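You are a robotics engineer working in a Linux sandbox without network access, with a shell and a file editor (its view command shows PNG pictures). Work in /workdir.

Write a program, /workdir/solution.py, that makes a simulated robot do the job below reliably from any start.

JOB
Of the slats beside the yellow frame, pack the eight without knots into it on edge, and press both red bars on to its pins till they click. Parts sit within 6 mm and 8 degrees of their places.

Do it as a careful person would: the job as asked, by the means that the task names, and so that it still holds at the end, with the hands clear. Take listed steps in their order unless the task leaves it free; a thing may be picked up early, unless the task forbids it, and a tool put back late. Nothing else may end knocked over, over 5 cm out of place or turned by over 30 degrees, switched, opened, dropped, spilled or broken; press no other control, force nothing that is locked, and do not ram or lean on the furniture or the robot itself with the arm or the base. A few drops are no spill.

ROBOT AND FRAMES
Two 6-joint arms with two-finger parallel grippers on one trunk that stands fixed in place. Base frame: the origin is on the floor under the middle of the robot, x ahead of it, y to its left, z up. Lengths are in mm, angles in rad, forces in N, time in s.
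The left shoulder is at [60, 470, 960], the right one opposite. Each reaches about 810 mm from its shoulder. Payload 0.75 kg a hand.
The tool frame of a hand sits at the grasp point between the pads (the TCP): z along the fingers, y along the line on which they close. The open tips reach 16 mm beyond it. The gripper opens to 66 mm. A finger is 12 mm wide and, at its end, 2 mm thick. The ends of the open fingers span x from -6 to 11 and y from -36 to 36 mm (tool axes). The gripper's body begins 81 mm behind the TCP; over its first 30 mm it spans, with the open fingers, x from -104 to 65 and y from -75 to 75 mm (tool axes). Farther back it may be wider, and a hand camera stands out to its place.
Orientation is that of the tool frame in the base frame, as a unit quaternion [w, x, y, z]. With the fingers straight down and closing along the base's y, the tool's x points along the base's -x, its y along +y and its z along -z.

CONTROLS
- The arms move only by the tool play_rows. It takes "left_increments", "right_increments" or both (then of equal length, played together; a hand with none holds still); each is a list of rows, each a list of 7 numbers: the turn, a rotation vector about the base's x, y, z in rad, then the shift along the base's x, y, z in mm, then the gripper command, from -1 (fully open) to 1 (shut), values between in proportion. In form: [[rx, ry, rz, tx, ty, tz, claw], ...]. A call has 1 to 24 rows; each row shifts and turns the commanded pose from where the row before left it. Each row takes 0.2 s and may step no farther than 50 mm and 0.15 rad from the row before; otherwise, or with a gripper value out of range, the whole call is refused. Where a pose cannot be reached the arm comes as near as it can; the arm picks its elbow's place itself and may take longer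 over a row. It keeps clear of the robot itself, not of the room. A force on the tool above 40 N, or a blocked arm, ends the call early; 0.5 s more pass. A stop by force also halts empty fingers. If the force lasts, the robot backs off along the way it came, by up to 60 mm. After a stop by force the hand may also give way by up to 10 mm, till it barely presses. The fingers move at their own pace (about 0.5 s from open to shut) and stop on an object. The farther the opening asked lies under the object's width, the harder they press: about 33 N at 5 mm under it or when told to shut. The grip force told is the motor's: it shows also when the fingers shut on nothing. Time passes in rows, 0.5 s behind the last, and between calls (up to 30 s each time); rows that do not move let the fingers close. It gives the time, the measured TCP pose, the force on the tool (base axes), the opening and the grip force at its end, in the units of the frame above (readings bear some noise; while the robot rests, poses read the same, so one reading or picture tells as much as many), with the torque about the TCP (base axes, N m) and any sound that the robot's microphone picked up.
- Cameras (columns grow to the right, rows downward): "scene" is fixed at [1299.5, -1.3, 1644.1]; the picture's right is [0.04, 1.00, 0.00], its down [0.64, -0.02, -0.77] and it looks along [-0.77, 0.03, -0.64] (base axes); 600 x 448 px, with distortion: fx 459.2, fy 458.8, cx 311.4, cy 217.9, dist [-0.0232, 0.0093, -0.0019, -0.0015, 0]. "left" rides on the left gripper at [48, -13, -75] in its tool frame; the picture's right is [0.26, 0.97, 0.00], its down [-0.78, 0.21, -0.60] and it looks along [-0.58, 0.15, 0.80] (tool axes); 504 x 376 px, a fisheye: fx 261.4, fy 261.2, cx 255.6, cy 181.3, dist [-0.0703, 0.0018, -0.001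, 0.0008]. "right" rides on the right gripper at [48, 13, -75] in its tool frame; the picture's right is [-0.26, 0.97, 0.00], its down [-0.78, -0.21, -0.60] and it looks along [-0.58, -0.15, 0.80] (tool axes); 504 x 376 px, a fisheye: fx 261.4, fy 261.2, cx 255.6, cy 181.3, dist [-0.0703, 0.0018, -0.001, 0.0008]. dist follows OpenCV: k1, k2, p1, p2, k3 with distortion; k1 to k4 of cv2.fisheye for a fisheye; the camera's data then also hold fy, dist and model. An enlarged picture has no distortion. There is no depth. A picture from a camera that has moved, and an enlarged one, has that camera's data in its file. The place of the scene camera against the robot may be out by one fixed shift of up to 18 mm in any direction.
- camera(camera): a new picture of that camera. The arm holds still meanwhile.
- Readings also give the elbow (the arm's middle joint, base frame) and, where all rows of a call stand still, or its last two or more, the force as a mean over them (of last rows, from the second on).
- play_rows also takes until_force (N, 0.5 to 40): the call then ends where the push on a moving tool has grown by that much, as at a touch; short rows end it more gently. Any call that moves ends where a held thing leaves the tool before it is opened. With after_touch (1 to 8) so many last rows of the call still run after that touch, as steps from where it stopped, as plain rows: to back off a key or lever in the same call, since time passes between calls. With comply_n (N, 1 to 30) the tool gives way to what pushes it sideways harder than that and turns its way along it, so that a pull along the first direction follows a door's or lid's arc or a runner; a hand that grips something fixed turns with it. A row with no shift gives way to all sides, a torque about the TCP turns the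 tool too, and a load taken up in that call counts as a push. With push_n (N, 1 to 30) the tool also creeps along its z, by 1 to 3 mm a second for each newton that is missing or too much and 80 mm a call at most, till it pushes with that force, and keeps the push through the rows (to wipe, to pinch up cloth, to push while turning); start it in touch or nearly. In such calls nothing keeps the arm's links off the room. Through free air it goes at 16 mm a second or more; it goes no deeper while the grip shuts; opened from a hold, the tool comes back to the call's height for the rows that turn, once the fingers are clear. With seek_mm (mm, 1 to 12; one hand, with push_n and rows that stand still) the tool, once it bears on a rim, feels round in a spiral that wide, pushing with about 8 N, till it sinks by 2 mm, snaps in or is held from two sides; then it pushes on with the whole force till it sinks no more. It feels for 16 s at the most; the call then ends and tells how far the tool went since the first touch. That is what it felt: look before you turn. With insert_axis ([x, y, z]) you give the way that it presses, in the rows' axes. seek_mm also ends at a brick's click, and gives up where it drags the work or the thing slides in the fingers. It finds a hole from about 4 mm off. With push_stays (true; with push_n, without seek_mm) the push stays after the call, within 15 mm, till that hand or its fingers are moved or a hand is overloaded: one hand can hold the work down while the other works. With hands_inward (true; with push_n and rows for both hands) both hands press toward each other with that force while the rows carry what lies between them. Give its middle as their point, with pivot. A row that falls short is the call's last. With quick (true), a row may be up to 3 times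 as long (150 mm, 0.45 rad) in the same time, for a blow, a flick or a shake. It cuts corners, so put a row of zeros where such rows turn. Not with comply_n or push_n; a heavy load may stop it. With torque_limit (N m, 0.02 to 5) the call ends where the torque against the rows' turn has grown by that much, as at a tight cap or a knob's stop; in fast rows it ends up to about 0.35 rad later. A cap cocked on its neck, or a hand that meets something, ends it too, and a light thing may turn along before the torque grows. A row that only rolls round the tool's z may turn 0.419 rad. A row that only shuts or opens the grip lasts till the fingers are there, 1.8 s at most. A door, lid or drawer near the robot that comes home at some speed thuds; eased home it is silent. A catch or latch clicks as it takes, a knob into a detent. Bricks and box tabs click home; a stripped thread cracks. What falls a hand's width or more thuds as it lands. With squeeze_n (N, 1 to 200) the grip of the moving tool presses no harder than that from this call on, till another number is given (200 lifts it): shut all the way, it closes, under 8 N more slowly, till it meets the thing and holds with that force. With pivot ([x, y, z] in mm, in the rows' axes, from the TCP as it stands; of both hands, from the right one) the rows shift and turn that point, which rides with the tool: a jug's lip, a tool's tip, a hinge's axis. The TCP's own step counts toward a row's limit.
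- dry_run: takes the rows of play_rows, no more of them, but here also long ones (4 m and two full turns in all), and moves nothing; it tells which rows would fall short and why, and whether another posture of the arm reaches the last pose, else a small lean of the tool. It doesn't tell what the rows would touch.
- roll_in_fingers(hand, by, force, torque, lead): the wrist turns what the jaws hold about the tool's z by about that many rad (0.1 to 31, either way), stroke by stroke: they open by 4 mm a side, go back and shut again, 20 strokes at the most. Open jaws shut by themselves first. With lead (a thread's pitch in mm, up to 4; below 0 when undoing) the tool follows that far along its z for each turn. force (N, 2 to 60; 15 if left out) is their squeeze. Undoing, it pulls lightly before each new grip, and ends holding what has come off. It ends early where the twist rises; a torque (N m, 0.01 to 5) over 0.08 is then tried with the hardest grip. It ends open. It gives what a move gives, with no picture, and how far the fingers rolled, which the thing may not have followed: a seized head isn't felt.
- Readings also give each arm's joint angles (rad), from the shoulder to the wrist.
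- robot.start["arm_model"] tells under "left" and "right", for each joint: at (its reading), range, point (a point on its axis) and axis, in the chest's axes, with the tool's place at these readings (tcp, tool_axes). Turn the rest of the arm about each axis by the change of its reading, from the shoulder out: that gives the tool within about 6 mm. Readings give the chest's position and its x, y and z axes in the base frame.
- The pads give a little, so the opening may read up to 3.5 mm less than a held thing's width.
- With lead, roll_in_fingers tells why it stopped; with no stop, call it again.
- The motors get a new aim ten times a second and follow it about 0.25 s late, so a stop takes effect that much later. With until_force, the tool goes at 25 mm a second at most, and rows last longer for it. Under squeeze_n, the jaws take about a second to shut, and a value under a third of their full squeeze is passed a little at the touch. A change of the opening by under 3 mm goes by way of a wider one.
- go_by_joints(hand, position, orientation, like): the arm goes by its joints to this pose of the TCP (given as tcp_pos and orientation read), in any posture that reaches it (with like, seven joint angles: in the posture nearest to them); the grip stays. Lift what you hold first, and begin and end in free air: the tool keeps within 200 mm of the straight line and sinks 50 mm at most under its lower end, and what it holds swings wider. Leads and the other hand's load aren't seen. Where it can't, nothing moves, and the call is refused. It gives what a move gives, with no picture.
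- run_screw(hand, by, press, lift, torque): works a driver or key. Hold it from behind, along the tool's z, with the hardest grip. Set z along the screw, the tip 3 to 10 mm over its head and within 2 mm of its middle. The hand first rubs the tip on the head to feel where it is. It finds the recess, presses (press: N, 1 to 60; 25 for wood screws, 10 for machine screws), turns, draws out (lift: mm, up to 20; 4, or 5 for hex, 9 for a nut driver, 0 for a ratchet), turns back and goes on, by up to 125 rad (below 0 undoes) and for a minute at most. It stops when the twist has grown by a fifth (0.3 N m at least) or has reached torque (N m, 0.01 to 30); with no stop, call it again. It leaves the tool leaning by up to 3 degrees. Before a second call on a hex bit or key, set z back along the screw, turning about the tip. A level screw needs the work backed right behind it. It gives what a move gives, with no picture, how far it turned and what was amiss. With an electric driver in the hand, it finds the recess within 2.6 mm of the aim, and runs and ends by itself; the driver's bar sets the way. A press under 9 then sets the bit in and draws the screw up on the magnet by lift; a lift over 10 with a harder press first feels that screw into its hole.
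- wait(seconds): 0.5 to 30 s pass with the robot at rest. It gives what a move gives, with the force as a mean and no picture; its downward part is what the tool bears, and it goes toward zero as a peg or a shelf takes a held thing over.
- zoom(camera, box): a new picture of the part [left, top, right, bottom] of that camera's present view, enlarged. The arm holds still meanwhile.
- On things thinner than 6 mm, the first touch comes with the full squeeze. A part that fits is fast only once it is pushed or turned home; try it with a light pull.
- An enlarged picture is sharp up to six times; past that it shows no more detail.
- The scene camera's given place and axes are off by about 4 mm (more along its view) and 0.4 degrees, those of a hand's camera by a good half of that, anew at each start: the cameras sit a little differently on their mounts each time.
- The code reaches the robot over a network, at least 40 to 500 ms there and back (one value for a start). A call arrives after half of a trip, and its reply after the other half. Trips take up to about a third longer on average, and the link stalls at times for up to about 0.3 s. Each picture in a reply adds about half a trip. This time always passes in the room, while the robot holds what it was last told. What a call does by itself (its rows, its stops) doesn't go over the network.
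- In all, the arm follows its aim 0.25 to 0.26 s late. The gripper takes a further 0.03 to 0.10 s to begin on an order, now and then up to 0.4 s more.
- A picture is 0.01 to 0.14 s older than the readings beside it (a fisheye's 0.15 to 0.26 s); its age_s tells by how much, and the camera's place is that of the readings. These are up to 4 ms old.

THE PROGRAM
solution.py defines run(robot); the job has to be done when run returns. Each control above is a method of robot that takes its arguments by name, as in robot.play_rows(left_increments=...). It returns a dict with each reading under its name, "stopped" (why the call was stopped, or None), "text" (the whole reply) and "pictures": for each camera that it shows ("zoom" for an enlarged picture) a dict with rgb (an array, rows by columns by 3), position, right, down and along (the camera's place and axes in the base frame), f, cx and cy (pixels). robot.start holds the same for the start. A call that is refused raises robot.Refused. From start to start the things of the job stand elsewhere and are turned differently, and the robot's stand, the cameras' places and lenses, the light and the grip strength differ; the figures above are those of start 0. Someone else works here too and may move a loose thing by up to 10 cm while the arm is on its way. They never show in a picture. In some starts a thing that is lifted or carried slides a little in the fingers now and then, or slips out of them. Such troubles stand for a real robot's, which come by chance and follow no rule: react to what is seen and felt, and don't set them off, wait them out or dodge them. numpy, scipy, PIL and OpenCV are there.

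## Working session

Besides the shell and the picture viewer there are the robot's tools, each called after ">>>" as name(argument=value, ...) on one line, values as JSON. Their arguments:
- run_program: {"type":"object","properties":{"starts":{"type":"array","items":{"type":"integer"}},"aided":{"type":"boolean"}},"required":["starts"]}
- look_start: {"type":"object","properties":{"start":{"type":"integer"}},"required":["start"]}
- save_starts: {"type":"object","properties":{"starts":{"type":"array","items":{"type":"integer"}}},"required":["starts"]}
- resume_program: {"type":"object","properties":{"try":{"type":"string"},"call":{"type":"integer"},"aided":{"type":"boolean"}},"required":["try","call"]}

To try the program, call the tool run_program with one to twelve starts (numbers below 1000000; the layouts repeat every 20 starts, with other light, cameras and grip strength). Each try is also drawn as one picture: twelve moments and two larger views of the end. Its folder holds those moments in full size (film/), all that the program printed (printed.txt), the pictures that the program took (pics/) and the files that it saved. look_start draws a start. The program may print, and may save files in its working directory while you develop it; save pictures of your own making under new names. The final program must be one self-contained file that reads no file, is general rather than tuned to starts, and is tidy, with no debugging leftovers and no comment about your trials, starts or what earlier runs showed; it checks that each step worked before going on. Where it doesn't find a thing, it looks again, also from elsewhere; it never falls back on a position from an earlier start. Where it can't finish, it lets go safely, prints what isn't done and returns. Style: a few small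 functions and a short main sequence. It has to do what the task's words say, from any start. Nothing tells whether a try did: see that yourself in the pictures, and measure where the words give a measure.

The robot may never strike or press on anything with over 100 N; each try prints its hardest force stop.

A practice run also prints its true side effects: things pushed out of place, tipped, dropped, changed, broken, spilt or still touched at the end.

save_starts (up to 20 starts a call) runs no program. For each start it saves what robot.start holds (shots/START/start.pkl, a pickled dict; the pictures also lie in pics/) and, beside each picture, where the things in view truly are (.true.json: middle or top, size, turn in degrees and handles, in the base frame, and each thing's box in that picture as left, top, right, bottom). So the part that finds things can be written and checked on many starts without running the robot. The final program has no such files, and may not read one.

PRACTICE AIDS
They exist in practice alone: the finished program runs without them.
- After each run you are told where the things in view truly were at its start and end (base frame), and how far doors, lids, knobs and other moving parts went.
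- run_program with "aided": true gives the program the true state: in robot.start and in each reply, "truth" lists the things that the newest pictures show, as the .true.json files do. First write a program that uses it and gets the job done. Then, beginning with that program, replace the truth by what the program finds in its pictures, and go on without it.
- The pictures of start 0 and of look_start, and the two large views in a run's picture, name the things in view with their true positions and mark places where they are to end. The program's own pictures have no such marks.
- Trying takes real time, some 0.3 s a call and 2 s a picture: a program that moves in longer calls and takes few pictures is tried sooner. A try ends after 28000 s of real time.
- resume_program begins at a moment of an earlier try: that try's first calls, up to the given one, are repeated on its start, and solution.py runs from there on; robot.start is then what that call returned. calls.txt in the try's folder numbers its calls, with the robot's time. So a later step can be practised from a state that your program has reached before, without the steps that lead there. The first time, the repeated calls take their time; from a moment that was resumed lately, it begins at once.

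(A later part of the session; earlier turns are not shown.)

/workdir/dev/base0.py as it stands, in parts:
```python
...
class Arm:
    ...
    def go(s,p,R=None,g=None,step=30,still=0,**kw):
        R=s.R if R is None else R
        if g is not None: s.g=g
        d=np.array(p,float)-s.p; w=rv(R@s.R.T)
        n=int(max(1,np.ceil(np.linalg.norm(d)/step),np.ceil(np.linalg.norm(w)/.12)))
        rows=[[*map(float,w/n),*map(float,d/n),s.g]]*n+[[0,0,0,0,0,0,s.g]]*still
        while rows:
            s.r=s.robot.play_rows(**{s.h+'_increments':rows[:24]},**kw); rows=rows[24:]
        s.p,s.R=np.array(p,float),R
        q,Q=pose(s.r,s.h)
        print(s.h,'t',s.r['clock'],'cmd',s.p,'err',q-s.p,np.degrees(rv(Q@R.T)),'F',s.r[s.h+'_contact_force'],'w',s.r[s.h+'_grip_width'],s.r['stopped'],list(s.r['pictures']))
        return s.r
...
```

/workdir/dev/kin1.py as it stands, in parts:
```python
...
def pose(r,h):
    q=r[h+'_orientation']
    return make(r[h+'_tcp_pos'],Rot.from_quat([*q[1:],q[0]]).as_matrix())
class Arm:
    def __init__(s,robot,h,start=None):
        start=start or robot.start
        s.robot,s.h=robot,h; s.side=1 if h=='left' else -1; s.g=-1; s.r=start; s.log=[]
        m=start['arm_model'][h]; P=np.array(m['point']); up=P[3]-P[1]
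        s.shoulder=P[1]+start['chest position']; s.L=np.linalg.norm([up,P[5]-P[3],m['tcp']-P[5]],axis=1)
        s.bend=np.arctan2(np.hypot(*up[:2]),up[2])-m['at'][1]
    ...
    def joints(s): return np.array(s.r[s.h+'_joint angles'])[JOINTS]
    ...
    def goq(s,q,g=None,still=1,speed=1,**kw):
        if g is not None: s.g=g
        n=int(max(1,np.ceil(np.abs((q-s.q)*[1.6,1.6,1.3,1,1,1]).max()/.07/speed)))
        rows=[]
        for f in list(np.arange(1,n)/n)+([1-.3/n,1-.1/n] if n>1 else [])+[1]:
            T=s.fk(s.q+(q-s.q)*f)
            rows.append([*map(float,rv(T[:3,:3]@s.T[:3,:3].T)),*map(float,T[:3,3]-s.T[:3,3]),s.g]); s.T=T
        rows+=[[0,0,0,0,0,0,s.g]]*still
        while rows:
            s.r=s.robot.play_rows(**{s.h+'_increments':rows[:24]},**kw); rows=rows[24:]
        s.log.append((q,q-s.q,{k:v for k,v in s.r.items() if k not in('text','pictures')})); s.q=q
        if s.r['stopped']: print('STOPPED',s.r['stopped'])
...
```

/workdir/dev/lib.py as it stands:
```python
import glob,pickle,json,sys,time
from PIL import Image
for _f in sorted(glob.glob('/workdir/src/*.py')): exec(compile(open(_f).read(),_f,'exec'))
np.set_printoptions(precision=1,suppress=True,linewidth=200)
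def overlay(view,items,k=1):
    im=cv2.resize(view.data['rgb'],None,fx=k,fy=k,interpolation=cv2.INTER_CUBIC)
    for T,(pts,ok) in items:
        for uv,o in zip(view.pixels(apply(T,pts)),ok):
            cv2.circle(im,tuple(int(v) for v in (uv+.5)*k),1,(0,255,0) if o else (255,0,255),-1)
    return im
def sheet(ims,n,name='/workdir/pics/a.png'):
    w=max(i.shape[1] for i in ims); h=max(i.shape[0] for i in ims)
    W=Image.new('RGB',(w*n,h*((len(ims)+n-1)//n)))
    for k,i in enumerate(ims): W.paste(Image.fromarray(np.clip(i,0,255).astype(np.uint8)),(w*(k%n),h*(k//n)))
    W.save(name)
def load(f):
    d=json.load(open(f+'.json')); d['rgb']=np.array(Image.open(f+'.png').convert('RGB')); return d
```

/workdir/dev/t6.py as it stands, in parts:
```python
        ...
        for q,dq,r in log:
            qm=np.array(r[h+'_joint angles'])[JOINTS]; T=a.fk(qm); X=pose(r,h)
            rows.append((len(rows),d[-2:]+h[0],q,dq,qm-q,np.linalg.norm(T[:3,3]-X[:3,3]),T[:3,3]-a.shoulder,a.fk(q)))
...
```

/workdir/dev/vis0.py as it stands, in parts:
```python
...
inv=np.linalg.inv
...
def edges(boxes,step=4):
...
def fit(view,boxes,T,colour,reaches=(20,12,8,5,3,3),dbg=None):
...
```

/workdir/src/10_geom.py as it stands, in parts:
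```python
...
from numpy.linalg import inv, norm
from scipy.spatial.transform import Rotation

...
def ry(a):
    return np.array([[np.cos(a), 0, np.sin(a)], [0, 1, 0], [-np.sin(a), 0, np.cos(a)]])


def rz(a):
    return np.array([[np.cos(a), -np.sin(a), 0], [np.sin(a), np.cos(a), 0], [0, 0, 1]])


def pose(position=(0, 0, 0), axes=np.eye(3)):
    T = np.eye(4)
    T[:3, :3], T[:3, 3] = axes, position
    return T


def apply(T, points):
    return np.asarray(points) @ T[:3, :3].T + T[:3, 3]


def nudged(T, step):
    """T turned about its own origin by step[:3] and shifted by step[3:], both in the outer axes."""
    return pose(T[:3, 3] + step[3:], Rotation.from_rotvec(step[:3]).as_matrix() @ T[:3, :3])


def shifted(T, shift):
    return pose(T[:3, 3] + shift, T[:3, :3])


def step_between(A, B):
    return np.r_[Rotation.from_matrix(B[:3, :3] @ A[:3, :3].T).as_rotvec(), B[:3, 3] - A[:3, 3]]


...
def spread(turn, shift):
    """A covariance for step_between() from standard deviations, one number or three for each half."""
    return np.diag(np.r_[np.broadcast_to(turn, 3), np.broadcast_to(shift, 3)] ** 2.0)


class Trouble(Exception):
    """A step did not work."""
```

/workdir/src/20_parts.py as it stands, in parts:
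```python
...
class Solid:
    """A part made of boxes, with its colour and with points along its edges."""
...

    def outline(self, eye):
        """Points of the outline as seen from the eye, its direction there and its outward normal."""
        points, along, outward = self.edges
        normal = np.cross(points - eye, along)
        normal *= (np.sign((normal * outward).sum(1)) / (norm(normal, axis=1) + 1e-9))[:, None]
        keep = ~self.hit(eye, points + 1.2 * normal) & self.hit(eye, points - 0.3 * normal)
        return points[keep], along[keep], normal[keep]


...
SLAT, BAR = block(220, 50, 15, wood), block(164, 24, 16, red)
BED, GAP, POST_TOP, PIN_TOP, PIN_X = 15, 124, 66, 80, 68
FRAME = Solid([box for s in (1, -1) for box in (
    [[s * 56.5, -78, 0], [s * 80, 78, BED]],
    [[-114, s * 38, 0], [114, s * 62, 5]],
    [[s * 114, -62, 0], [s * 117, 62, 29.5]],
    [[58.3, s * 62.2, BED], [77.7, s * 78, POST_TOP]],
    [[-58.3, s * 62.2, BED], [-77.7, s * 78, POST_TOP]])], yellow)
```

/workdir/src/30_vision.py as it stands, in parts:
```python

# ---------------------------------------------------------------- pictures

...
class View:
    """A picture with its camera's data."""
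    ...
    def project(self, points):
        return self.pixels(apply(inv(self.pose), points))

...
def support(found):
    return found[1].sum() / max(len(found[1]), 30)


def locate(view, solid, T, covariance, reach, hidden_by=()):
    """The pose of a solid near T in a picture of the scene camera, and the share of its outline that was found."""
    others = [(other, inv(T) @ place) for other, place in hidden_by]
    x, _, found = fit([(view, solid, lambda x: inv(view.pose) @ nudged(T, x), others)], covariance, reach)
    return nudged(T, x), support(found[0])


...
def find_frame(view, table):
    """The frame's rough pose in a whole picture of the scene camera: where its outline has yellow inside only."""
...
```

```bash
cd /workdir && python - <<'E'
import re
s=open('src/10_geom.py').read()
s=s.replace('''def pose(position=(0, 0, 0), axes=np.eye(3)):
    T = np.eye(4)
    T[:3, :3], T[:3, 3] = axes, position
    return T
''','''def pose(position=(0, 0, 0), axes=np.eye(3)):
    T = np.zeros((*np.broadcast_shapes(np.shape(position)[:-1], np.shape(axes)[:-2]), 4, 4))
    T[..., :3, :3], T[..., :3, 3], T[..., 3, 3] = axes, position, 1
    return T
''')
s=s.replace('''    return np.asarray(points) @ T[:3, :3].T + T[:3, 3]''','''    return np.asarray(points) @ T[:3, :3].T + T[:3, 3]''')
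s=s.replace('''    return pose(T[:3, 3] + step[3:], Rotation.from_rotvec(step[:3]).as_matrix() @ T[:3, :3])''','''    return pose(T[:3, 3] + step[3:], cv2.Rodrigues(np.array(step[:3], float))[0] @ T[:3, :3])''')
s=s.replace('''    return pose(T[:3, 3] + shift, T[:3, :3])''','''    return pose(shift) @ T''')
s=s.replace('''from scipy.spatial''','''from scipy.linalg import block_diag
from scipy.spatial''')
open('src/10_geom.py','w').write(s)
s=open('src/20_parts.py').read()
s=s.replace('''    def outline(self, eye):''','''    def distance(self, points):
        """How near these points come to the solid; below zero where one is inside."""
        beyond = np.maximum(self.boxes[:, 0] - points[:, None], points[:, None] - self.boxes[:, 1])
        return (norm(np.maximum(beyond, 0), axis=-1) + np.minimum(beyond.max(-1), 0)).min()

    def outline(self, eye):''')
s+='''PINS = Solid([[[x - 4, y - 4, POST_TOP], [x + 4, y + 4, PIN_TOP]] for x in (-PIN_X, PIN_X) for y in (-70, 70)], None)


def hand_shape(opening):
    """The room that a hand takes up, in its tool frame: body, camera, block, and the fingers as stepped wedges."""
    boxes = [[[-35, -75, -112], [35, 75, -81]], [[-35, -45, -200], [35, 45, -112]],
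             [[35, -36, -115], [68, 36, -72]], [[-104, -22, -140], [-35, 22, -98]]]
    for side, back in itertools.product((1, -1), np.arange(0, 90, 10)):
        wide, thick = min(7 + 0.36 * back, 32), min(3 + 0.3 * back, 25)
        boxes.append([[-wide, side * opening / 2, 16 - back], [wide, side * (opening / 2 + thick), 6 - back]])
    return Solid(boxes, None)


def clearance(solid, T, other, place):
    """The distance between two solids at these poses."""
    between = inv(place) @ T
    return min(other.distance(apply(between, solid.edges[0][::3])),
               solid.distance(apply(inv(between), other.edges[0][::3])))


class Part:
    """A solid with its pose and the doubt in it: in the room, or in the frame of what holds it."""

    def __init__(self, solid, T, doubt):
        self.solid, self.pose, self.doubt, self.holder = solid, T, doubt, None

    def place(self, trial={}):
        T = nudged(self.pose, trial[self]) if self in trial else self.pose
        return self.holder.place(trial) @ T if self.holder else T

    def correct(self, step):
        self.pose = nudged(self.pose, step)

    def drift(self):
        """The doubt that is added before each look: a part slides between the pads or on what bears it."""
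        if self.holder and not isinstance(self.holder, Part):
            return spread([0.002, 0.04, 0.002], [2, 0.1, 2])
        return spread([0.0005, 0.0005, 0.02], [2, 2, 0.1])
'''
open('src/20_parts.py','w').write(s)
E
cat > src/40_arm.py <<'E'


# ---------------------------------------------------------------- an arm

DOWN = np.diag([-1.0, 1, -1])
LIMITS = np.array([[-2.9, -1.75, 0.48, -2.4, 0.2, -3.02], [2.9, 1.2, 2.9, 2.4, 2.17, 3.02]])
HAND_CORNERS = hand_shape(66).corners


class Arm:
    """An arm with six joints. It knows how far its joints trail their aims and how wrong their readings are.

    Its errors are six offsets of the joints, six of the shoulder's pose and six of the camera's pose on the hand.
    """

    def __init__(self, robot, hand):
        self.robot, self.hand, self.side = robot, hand, 1 if hand == "left" else -1
        model = robot.start["arm_model"][hand]
        shoulder, elbow, wrist = np.array(model["point"])[[1, 3, 5]]
        self.shoulder = pose(shoulder + robot.start["chest position"])
        self.links = norm([elbow - shoulder, wrist - elbow, model["tcp"] - wrist], axis=1)
        self.bend = np.arccos((elbow - shoulder)[2] / self.links[0]) * np.sign((elbow - shoulder)[0]) - model["at"][1]
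        self.read(robot.start)
        self.mount = inv(self.shoulder @ self.forward(self.q)) @ View(robot.start["pictures"][hand]).pose
        self.errors = np.zeros(18)
        self.doubt = block_diag(spread(0.025, 0.025), spread(0.007, 12), spread(0.005, 2.5))
        self.lags = np.array([[3.5, 19, 14.6, 4, 3.9, 2.7], [-3.5, 3.2, 0.4, -3, -2.9, -6.3]]) / 1000
        self.aim, self.rising, self.opening, self.load = None, np.zeros(6, bool), 66, None

    def forward(self, q):
        """The tool's pose in the shoulder's frame."""
        waist, forearm = rz(-self.side * q[0]), ry(q[1] + q[2])
        axes = waist @ forearm @ rz(-self.side * q[3]) @ ry(q[4]) @ rz(-self.side * q[5])
        wrist = waist @ (self.links[0] * ry(q[1] + self.bend)[:, 2] + self.links[1] * forearm[:, 2])
        return pose(wrist + self.links[2] * axes[:, 2], axes)

    def inverse(self, T):
        """The joints for poses in the shoulder's frame; out of reach, the arm is all but stretched toward them."""
        upper, lower, tool = self.links
        x, y, z = np.moveaxis(T[..., :3, 3] - tool * T[..., :3, 2], -1, 0)
        elbow = np.arccos(np.clip((x * x + y * y + z * z - upper ** 2 - lower ** 2) / (2 * upper * lower), -1, 0.97))
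        waist = np.arctan2(y, x)
        lift = np.arctan2(np.hypot(x, y), z) - np.arctan2(lower * np.sin(elbow), upper + lower * np.cos(elbow))
        forearm = Rotation.from_euler("ZY", np.stack([waist, lift + elbow], -1).reshape(-1, 2)).as_matrix()
        wrist = forearm.reshape(*x.shape, 3, 3).swapaxes(-1, -2) @ T[..., :3, :3]
        twist, roll = np.arctan2(wrist[..., 1, 2], wrist[..., 0, 2]), np.arctan2(wrist[..., 2, 1], -wrist[..., 2, 0])
        return np.stack([-self.side * waist, lift - self.bend, elbow + self.bend, -self.side * twist,
                         np.arccos(np.clip(wrist[..., 2, 2], -1, 1)), -self.side * roll], -1)

    def read(self, reply):
        axes = self.forward(np.delete(reply[self.hand + "_joint angles"], 2))[:3, :3]
        self.q = self.inverse(inv(self.shoulder) @ pose(reply[self.hand + "_tcp_pos"], axes))
        self.width, self.reply = reply[self.hand + "_grip_width"], reply

    def place(self, trial={}):
        """Where the tool truly is."""
        errors = self.errors + trial.get(self, 0)
        return nudged(self.shoulder, errors[6:12]) @ self.forward(self.q + errors[:6])

    def camera(self, trial={}):
        return self.place(trial) @ nudged(self.mount, (self.errors + trial.get(self, 0))[12:])

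    def correct(self, step):
        self.errors = self.errors + step

    def drift(self):
        return block_diag(spread(0.002, 0.003), spread(0, 0.7), spread(0, 0))

    def joints_for(self, T):
        return self.inverse(inv(nudged(self.shoulder, self.errors[6:12])) @ np.asarray(T)) - self.errors[:6]

    def strain(self, T):
        """How awkward poses are for the arm: about 0 when they are easy, 1 at a limit, and far more beyond it."""
        q = self.joints_for(T)
        margin = np.minimum(q - LIMITS[0], LIMITS[1] - q)
        return (np.exp(-np.maximum(margin, 0) / [0.2, 0.2, 0.2, 0.2, 0.2, 0.05]) + 100 * (margin < 0)).sum(-1)

    def play(self, rows, **options):
        """Plays rows of turn and shift, and gives the reason why they were stopped, if they were."""
        for first in range(0, len(rows), 24):
            some = [[*map(float, row), 1 - self.opening / 33] for row in rows[first:first + 24]]
            self.read(self.robot.play_rows(**{self.hand + "_increments": some}, **options))
            if self.reply["stopped"]:
                self.aim = None
                return self.reply["stopped"]

    def take_aim(self):
        """Sends the arm to where it is, so that its commanded pose is known."""
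        q, T = self.q, self.shoulder @ self.forward(self.q)
        turn = np.roll(Rotation.from_matrix(T[:3, :3]).as_quat(), 1)
        self.read(self.robot.go_by_joints(hand=self.hand, position=T[:3, 3].tolist(), orientation=turn.tolist(),
                                          like=np.insert(q, 2, 0).tolist()))
        if self.reply["stopped"]:
            raise Trouble(f"the {self.hand} arm was stopped: {self.reply['stopped']}")
        self.aim = q

    def follow(self, path):
        """Goes through these joint angles, aiming beyond them by what each joint trails. Tells which joints moved."""
        if self.aim is None:
            self.take_aim()
        rows, at = [], self.q
        for q in path:
            moves = np.abs(q - at) > 0.0005
            self.rising, at = np.where(moves, q > at, self.rising), np.where(moves, q, at)
            lag = np.where(self.rising, self.lags[1], self.lags[0])
            lag[1] += np.sin(q[1] + self.bend) * (0.0047 if self.rising[1] else 0.0247)
            aim = np.where(moves, q - lag, self.aim)
            step = step_between(self.forward(self.aim), self.forward(aim))
            parts = int(max(norm(step[:3]) / 0.145, norm(step[3:]) / 48)) + 1
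            rows += [step / parts] * parts
            self.aim = aim
        moved = at != self.q
        stopped = self.play(rows + [np.zeros(6)])
        if self.load and self.width < 6:
            raise Trouble(f"a part slipped out of the {self.hand} hand")
        if stopped:
            raise Trouble(f"the {self.hand} arm was stopped: {stopped}")
        return moved

    def line(self, A, B, pace):
        """The joints along the straight way from pose A to pose B, at about pace mm a row."""
        step = step_between(A, B)
        return self.joints_for([nudged(A, share * step) for share in eased(norm(step * [200, 200, 200, 1, 1, 1]) / pace)])

    def move(self, T, pace=8):
        if self.strain(T) > 100:
            raise Trouble(f"the {self.hand} arm does not reach")
        self.follow(self.line(self.place(), T, pace))

    def settle(self, T, within=1.0):
        """Moves to a pose in free air, and corrects until the tool is there."""
        self.move(T)
        goal, moved = self.joints_for(T), np.zeros(6, bool)
        for _ in range(5):
            self.lags[self.rising.astype(int), range(6)] += moved * np.clip(0.8 * (self.q - goal), -0.004, 0.004)
            if norm(step_between(self.place(), T) * [100, 100, 100, 1, 1, 1]) < within:
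                return
            moved = self.follow([goal])

    def raised(self, T, level):
        """T, lifted if need be so that neither the hand nor its load is below this level."""
        corners = [HAND_CORNERS] + ([apply(self.load.pose, self.load.solid.corners)] if self.load else [])
        return shifted(T, [0, 0, max(0, level - apply(T, np.vstack(corners))[:, 2].min())])

    def travel(self, T, level):
        """Goes straight up to the level, across by the joints without sinking below it, and straight down to T."""
        if self.strain(T) > 100:
            raise Trouble(f"the {self.hand} arm does not reach")
        A, B = self.raised(self.place(), level), self.raised(T, level)
        start, goal = self.joints_for([A, B])
        shares = eased(max(norm((goal - start)[:3]) / 0.055, norm((goal - start)[3:]) / 0.09))
        base = nudged(self.shoulder, self.errors[6:12])
        across = [base @ self.forward(start + share * (goal - start) + self.errors[:6]) for share in shares]
        self.follow([*self.line(self.place(), A, 20), *self.joints_for([self.raised(P, level) for P in across]),
                     *self.line(B, T, 20)])

    def open(self, opening):
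        self.opening, self.load = opening, None
        self.play([np.zeros(6)])

    def take(self, part, grip):
        """Shuts the fingers on a part; grip is the tool's pose in the part's frame."""
        self.opening = 0
        self.play([np.zeros(6)] * 2)
        width = np.abs(grip[:3, 1]) @ part.solid.size
        if not width - 5 < self.width < width + 2:
            raise Trouble(f"the {self.hand} hand shut to {self.width:.0f} mm, not {width:.0f}")
        self.load, part.holder, part.pose = part, self, inv(grip)
        part.doubt = spread([0.01, 0.03, 0.01], [2, 0.5, 2])


def eased(count):
    """Shares from 0 to 1 for a move of about so many rows that starts and ends gently."""
    t = np.linspace(0, 1, int(count) + 2 + (count > 1))[1:]
    return t * t * (3 - 2 * t)
E
cat > dev/t9.py <<'E'
exec(open('dev/lib.py').read())
class R: pass
def look_off(eyes,parts,reach,others=()):
    arms=[a for v,a in eyes if a]
    unknowns=list(dict.fromkeys([*parts,*arms]))
    cuts=np.cumsum([len(u.doubt) for u in unknowns])[:-1]
    def placer(view,arm,part):
        def place(x):
            trial=dict(zip(unknowns,np.split(x,cuts)))
            return inv(arm.camera(trial) if arm else view.pose)@part.place(trial)
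        return place
    sights=[(v,p.solid,placer(v,a,p),[(o.solid,inv(p.place())@o.place()) for o in others]) for v,a in eyes for p in parts]
    x,C,found=fit(sights,block_diag(*[u.doubt+u.drift() for u in unknowns]),reach)
    pre=[s[2](0*x) for s in sights]; post=[s[2](x) for s in sights]
    for u,i in zip(unknowns,np.split(np.arange(len(x)),cuts)): u.correct(x[i]); u.doubt=C[np.ix_(i,i)]
    return found,pre,post
ims=[]
for d in sorted(glob.glob('runs/006_*'))[int(sys.argv[1]):int(sys.argv[2])]:
    start,strips,shots,logs=pickle.load(open(d+'/log.pkl','rb')); robot=R(); robot.start=start
    ft=[t for t in start['truth'] if 'frame' in t['name']][0]
    F=pose(np.array(ft['centre'])-[0,0,40],rz(np.radians(ft['yaw']%180-90))); F0=F
    F,s=locate(View(strips[5]),FRAME,find_frame(View(start['pictures']['scene']),800),spread([.005,.005,.1],20),14); W=F@inv(F0)
    frame=Part(FRAME,F,spread(.003,1)); arms={h:Arm(robot,h) for h in('left','right')}; first={'left':1,'right':1}; print(d,arms['left'].bend,arms['right'].bend)
    for h,tag,r,p,tr in shots:
        a=arms[h]; a.read(r); v=View(p); t0=time.time()
        if tag=='frame': part=frame; eyes=[(v,a),(View(strips[5]),None)]; oth=[]
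        else:
            sol=SLAT if 'slat' in tag['name'] else BAR
            part=Part(sol,W@pose(tag['centre'],rz(np.radians(tag['yaw']))),spread([.002,.002,.01],1)); oth=[frame]
            eyes=[(v,a),(min(map(View,strips[:5]),key=lambda v:norm(v.project(part.pose[:3,3])-[300,224])),None)]
        found,pre,post=look_off(eyes,[part],50 if first[h] else 20,oth); first[h]=0
        st=step_between(inv(pre[0]),inv(post[0]))
        print(h[0],tag if tag=='frame' else tag['name'][:5],[(round(support(f),2),len(f[1])) for f in found],np.degrees(st[:3]),st[3:],a.errors[15:],round(time.time()-t0,1))
        ims.append(overlay(v,[(post[0],found[0])]))
sheet([cv2.resize(i,None,fx=.6,fy=.6,interpolation=cv2.INTER_AREA) for i in ims[:24]],6)
E
python dev/t9.py 3 4
```

```text
runs/006_start3 0.19573615514495024 0.19615412184903774
l frame [(np.float64(0.9), 435), (np.float64(0.85), 682)] [-0.1 -1.6  0.8] [ -1.  -13.9   7. ] [-0.2 -0.4 -0.1] 0.8
l frame [(np.float64(0.9), 489), (np.float64(0.85), 682)] [ 0.1 -0.1  0.1] [-0.8 -0.7 -0.5] [-0.1 -0.5 -0.1] 0.5
l frame [(np.float64(0.92), 647), (np.float64(0.85), 682)] [ 0.3 -0.1  0.1] [-2.4  2.3 -3. ] [-1.8 -0.1 -0.2] 0.6
l frame [(np.float64(0.87), 776), (np.float64(0.85), 682)] [-0.1  0.   0.1] [-0.4  0.1 -0.2] [-1.8  0.  -0.4] 0.6
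l clean [(np.float64(1.0), 207), (np.float64(0.99), 163)] [ 0.1 -0.2  0.2] [ 1.1 -0.6  0.1] [-1.9 -0.1 -0.8] 0.2
l clean [(np.float64(0.84), 200), (np.float64(0.99), 163)] [ 0.1  0.1 -0. ] [-0.2 -0.6  0.2] [-1.9 -0.2 -0.8] 0.2
l clean [(np.float64(0.97), 205), (np.float64(0.99), 161)] [ 0.2 -0.  -0.2] [ 1.2 -0.2  0.8] [-1.8 -0.3 -0.9] 0.2
l clean [(np.float64(0.85), 198), (np.float64(0.99), 161)] [ 0.2  0.1 -0.1] [ 0.6 -0.5  0.5] [-1.8 -0.3 -0.9] 0.2
l keepe [(np.float64(0.98), 169), (np.float64(1.0), 112)] [-0.1 -0.1  0.3] [ 1.2 -1.2  0.6] [-1.8 -0.3 -0.8] 0.2
l keepe [(np.float64(0.96), 169), (np.float64(1.0), 112)] [-0.2 -0.   0.4] [ 0.2 -1.   0.1] [-1.8 -0.2 -0.8] 0.2
r frame [(np.float64(0.89), 409), (np.float64(0.85), 682)] [ 0.8 -1.7  1.2] [-9.1 -9.3 10.1] [ 0.5 -0.  -0. ] 0.8
r frame [(np.float64(0.91), 499), (np.float64(0.85), 682)] [ 0.  -0.   0.1] [-1.3 -0.3 -1.8] [ 1.  -0.1 -0.6] 0.5
r frame [(np.float64(0.94), 645), (np.float64(0.85), 682)] [ 0.3 -0.8 -0.3] [6.7 5.  2.1] [ 5.   2.2 -0.3] 0.6
r frame [(np.float64(0.88), 753), (np.float64(0.85), 680)] [-0.   0.  -0.1] [-0.8 -0.  -0.1] [ 5.1  2.  -0.6] 0.6
r clean [(np.float64(1.0), 237), (np.float64(0.97), 231)] [-0.  -0.2 -0.3] [ 0.7  1.8 -0.8] [ 5.1  2.3 -1.2] 0.2
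r clean [(np.float64(0.99), 230), (np.float64(0.97), 231)] [-0.1 -0.  -0.2] [-0.5  0.6 -0.4] [ 5.2  2.4 -1.2] 0.2
r clean [(np.float64(1.0), 231), (np.float64(0.96), 161)] [-0.2 -0.1 -0.3] [-0.6  1.1  2. ] [ 5.2  2.5 -1.3] 0.2
r clean [(np.float64(0.97), 221), (np.float64(0.96), 161)] [-0.1  0.1 -0.3] [-1.3  1.5  0.5] [ 5.3  2.5 -1.3] 0.2
r keepe [(np.float64(0.98), 164), (np.float64(0.98), 124)] [ 0.  -0.1  0.2] [-1.6 -0.   0.6] [ 5.4  2.7 -1.3] 0.2
r keepe [(np.float64(0.99), 164), (np.float64(0.98), 124)] [-0.1 -0.   0.3] [-1.6 -2.   0.1] [ 5.4  2.7 -1.3] 0.2
```

```bash
cd /workdir && sed -i 's/\[(round(support(f),2),len(f\[1\])) for f in found\]/[round(float(support(f)),2) for f in found]/' dev/t9.py && python dev/t9.py 0 6 | awk '/runs/{n=0; print; next} {split($0,a,"[][]"); if ($2=="frame" && (c[$1]++%4==0 || c[$1]%4==3) || a[2]+0<0.8) print}'
```

```text
runs/006_start10 0.1959718758956877 0.1958812603205789
l frame [0.95, 0.93] [-2.4  1.8  0.8] [ 5.3  9.6 25.3] [-0.1  0.3 -0.7] 0.9
l frame [0.92, 0.93] [ 0.1 -0.3  0. ] [-2.1  4.5 -1.4] [-3.1 -0.5 -1.5] 0.6
l clean [0.78, 1.0] [ 0.1 -0.2 -0.2] [3.7 1.2 2. ] [-3.  -0.3 -1.5] 0.2
r frame [0.91, 0.93] [2.7 1.4 2.4] [ 3.5  4.  24.6] [-0.1 -0.5 -0.5] 0.8
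r frame [0.9, 0.93] [-0.1 -0.1 -0.1] [ 0.8 -1.7  0.2] [ 0.1  0.  -0.6] 0.5
runs/006_start13 0.19592374005467617 0.19580663710509677
l frame [0.94, 0.93] [ 1.5 -2.1 -1.8] [-11.6  -6.8  13.3] [ 0.1 -0.3 -0.3] 0.8
l frame [0.86, 0.93] [-0.1 -0.2  0. ] [-0.3 -0.9 -1. ] [ 0.2 -0.2 -0.8] 0.5
r frame [0.93, 0.93] [-0.1 -0.2  0.1] [-1.  -0.5 -1.9] [ 0.8  0.3 -1. ] 0.5
r frame [0.86, 0.93] [ 0.  -0.  -0.1] [-0.6  0.3  0.1] [ 2.4  2.3 -1. ] 0.6
runs/006_start17 0.19578957502656885 0.19599359838243988
l frame [0.93, 0.98] [-0.  -0.5  4.2] [-18.4  -4.1   5.5] [ 0.5 -0.8 -0.1] 0.8
l frame [0.93, 0.98] [ 0.1 -0.2 -0. ] [-3.1 -2.5 -1.1] [ 0.7  1.1 -0.7] 0.5
r frame [0.93, 0.98] [-0.  -0.1  0. ] [-0.4 -1.  -0.6] [ 0.6  0.4 -0.7] 0.5
r frame [0.91, 0.98] [ 0.1 -0.1 -0. ] [-0.5 -0.1 -0. ] [ 0.4  1.5 -0.8] 0.6
runs/006_start3 0.19573615514495024 0.19615412184903774
l frame [0.9, 0.85] [-0.1 -1.6  0.8] [ -1.  -13.9   7. ] [-0.2 -0.4 -0.1] 0.8
l frame [0.92, 0.85] [ 0.3 -0.1  0.1] [-2.4  2.3 -3. ] [-1.8 -0.1 -0.2] 0.6
r frame [0.91, 0.85] [ 0.  -0.   0.1] [-1.3 -0.3 -1.8] [ 1.  -0.1 -0.6] 0.5
r frame [0.88, 0.85] [-0.   0.  -0.1] [-0.8 -0.  -0.1] [ 5.1  2.  -0.6] 0.6
runs/006_start5 0.19606202910992598 0.19609052948947392
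l frame [0.92, 0.96] [-2.5  0.9  0.8] [-9.   1.6  9.2] [ 0.3 -0.  -0.1] 0.8
l frame [0.91, 0.96] [-0.2 -0.4  0.1] [ 2.9 -2.6  0.8] [ 2.6 -0.8 -0.1] 0.5
l clean [0.01, 0.99] [-0.   0.  -0.3] [-0.   1.   0.4] [ 2.5 -0.8 -0.3] 0.2
r frame [0.88, 0.96] [ 0.1 -0.7 -0.3] [0.2 4.1 0.3] [ 2.6 -0.8  0.1] 0.5
r frame [0.9, 0.96] [0.2 0.1 0.1] [-0.9  0.1  0.3] [ 2.7 -0.8  0.4] 0.5
runs/006_start7 0.19598557100523287 0.19594286525775065
l frame [0.95, 0.92] [-1.1 -1.2  3.9] [-5.1 -1.4 11.9] [ 0.2 -0.4 -0.1] 0.8
l frame [0.9, 0.93] [-0.5  0.1 -0.4] [-4.  -1.7 -1. ] [-0.4  1.6 -0. ] 0.5
r frame [0.87, 0.93] [-0.3 -0.1 -0.2] [ 0.3 -1.8 -0.5] [-0.4  1.4 -0.5] 0.5
```

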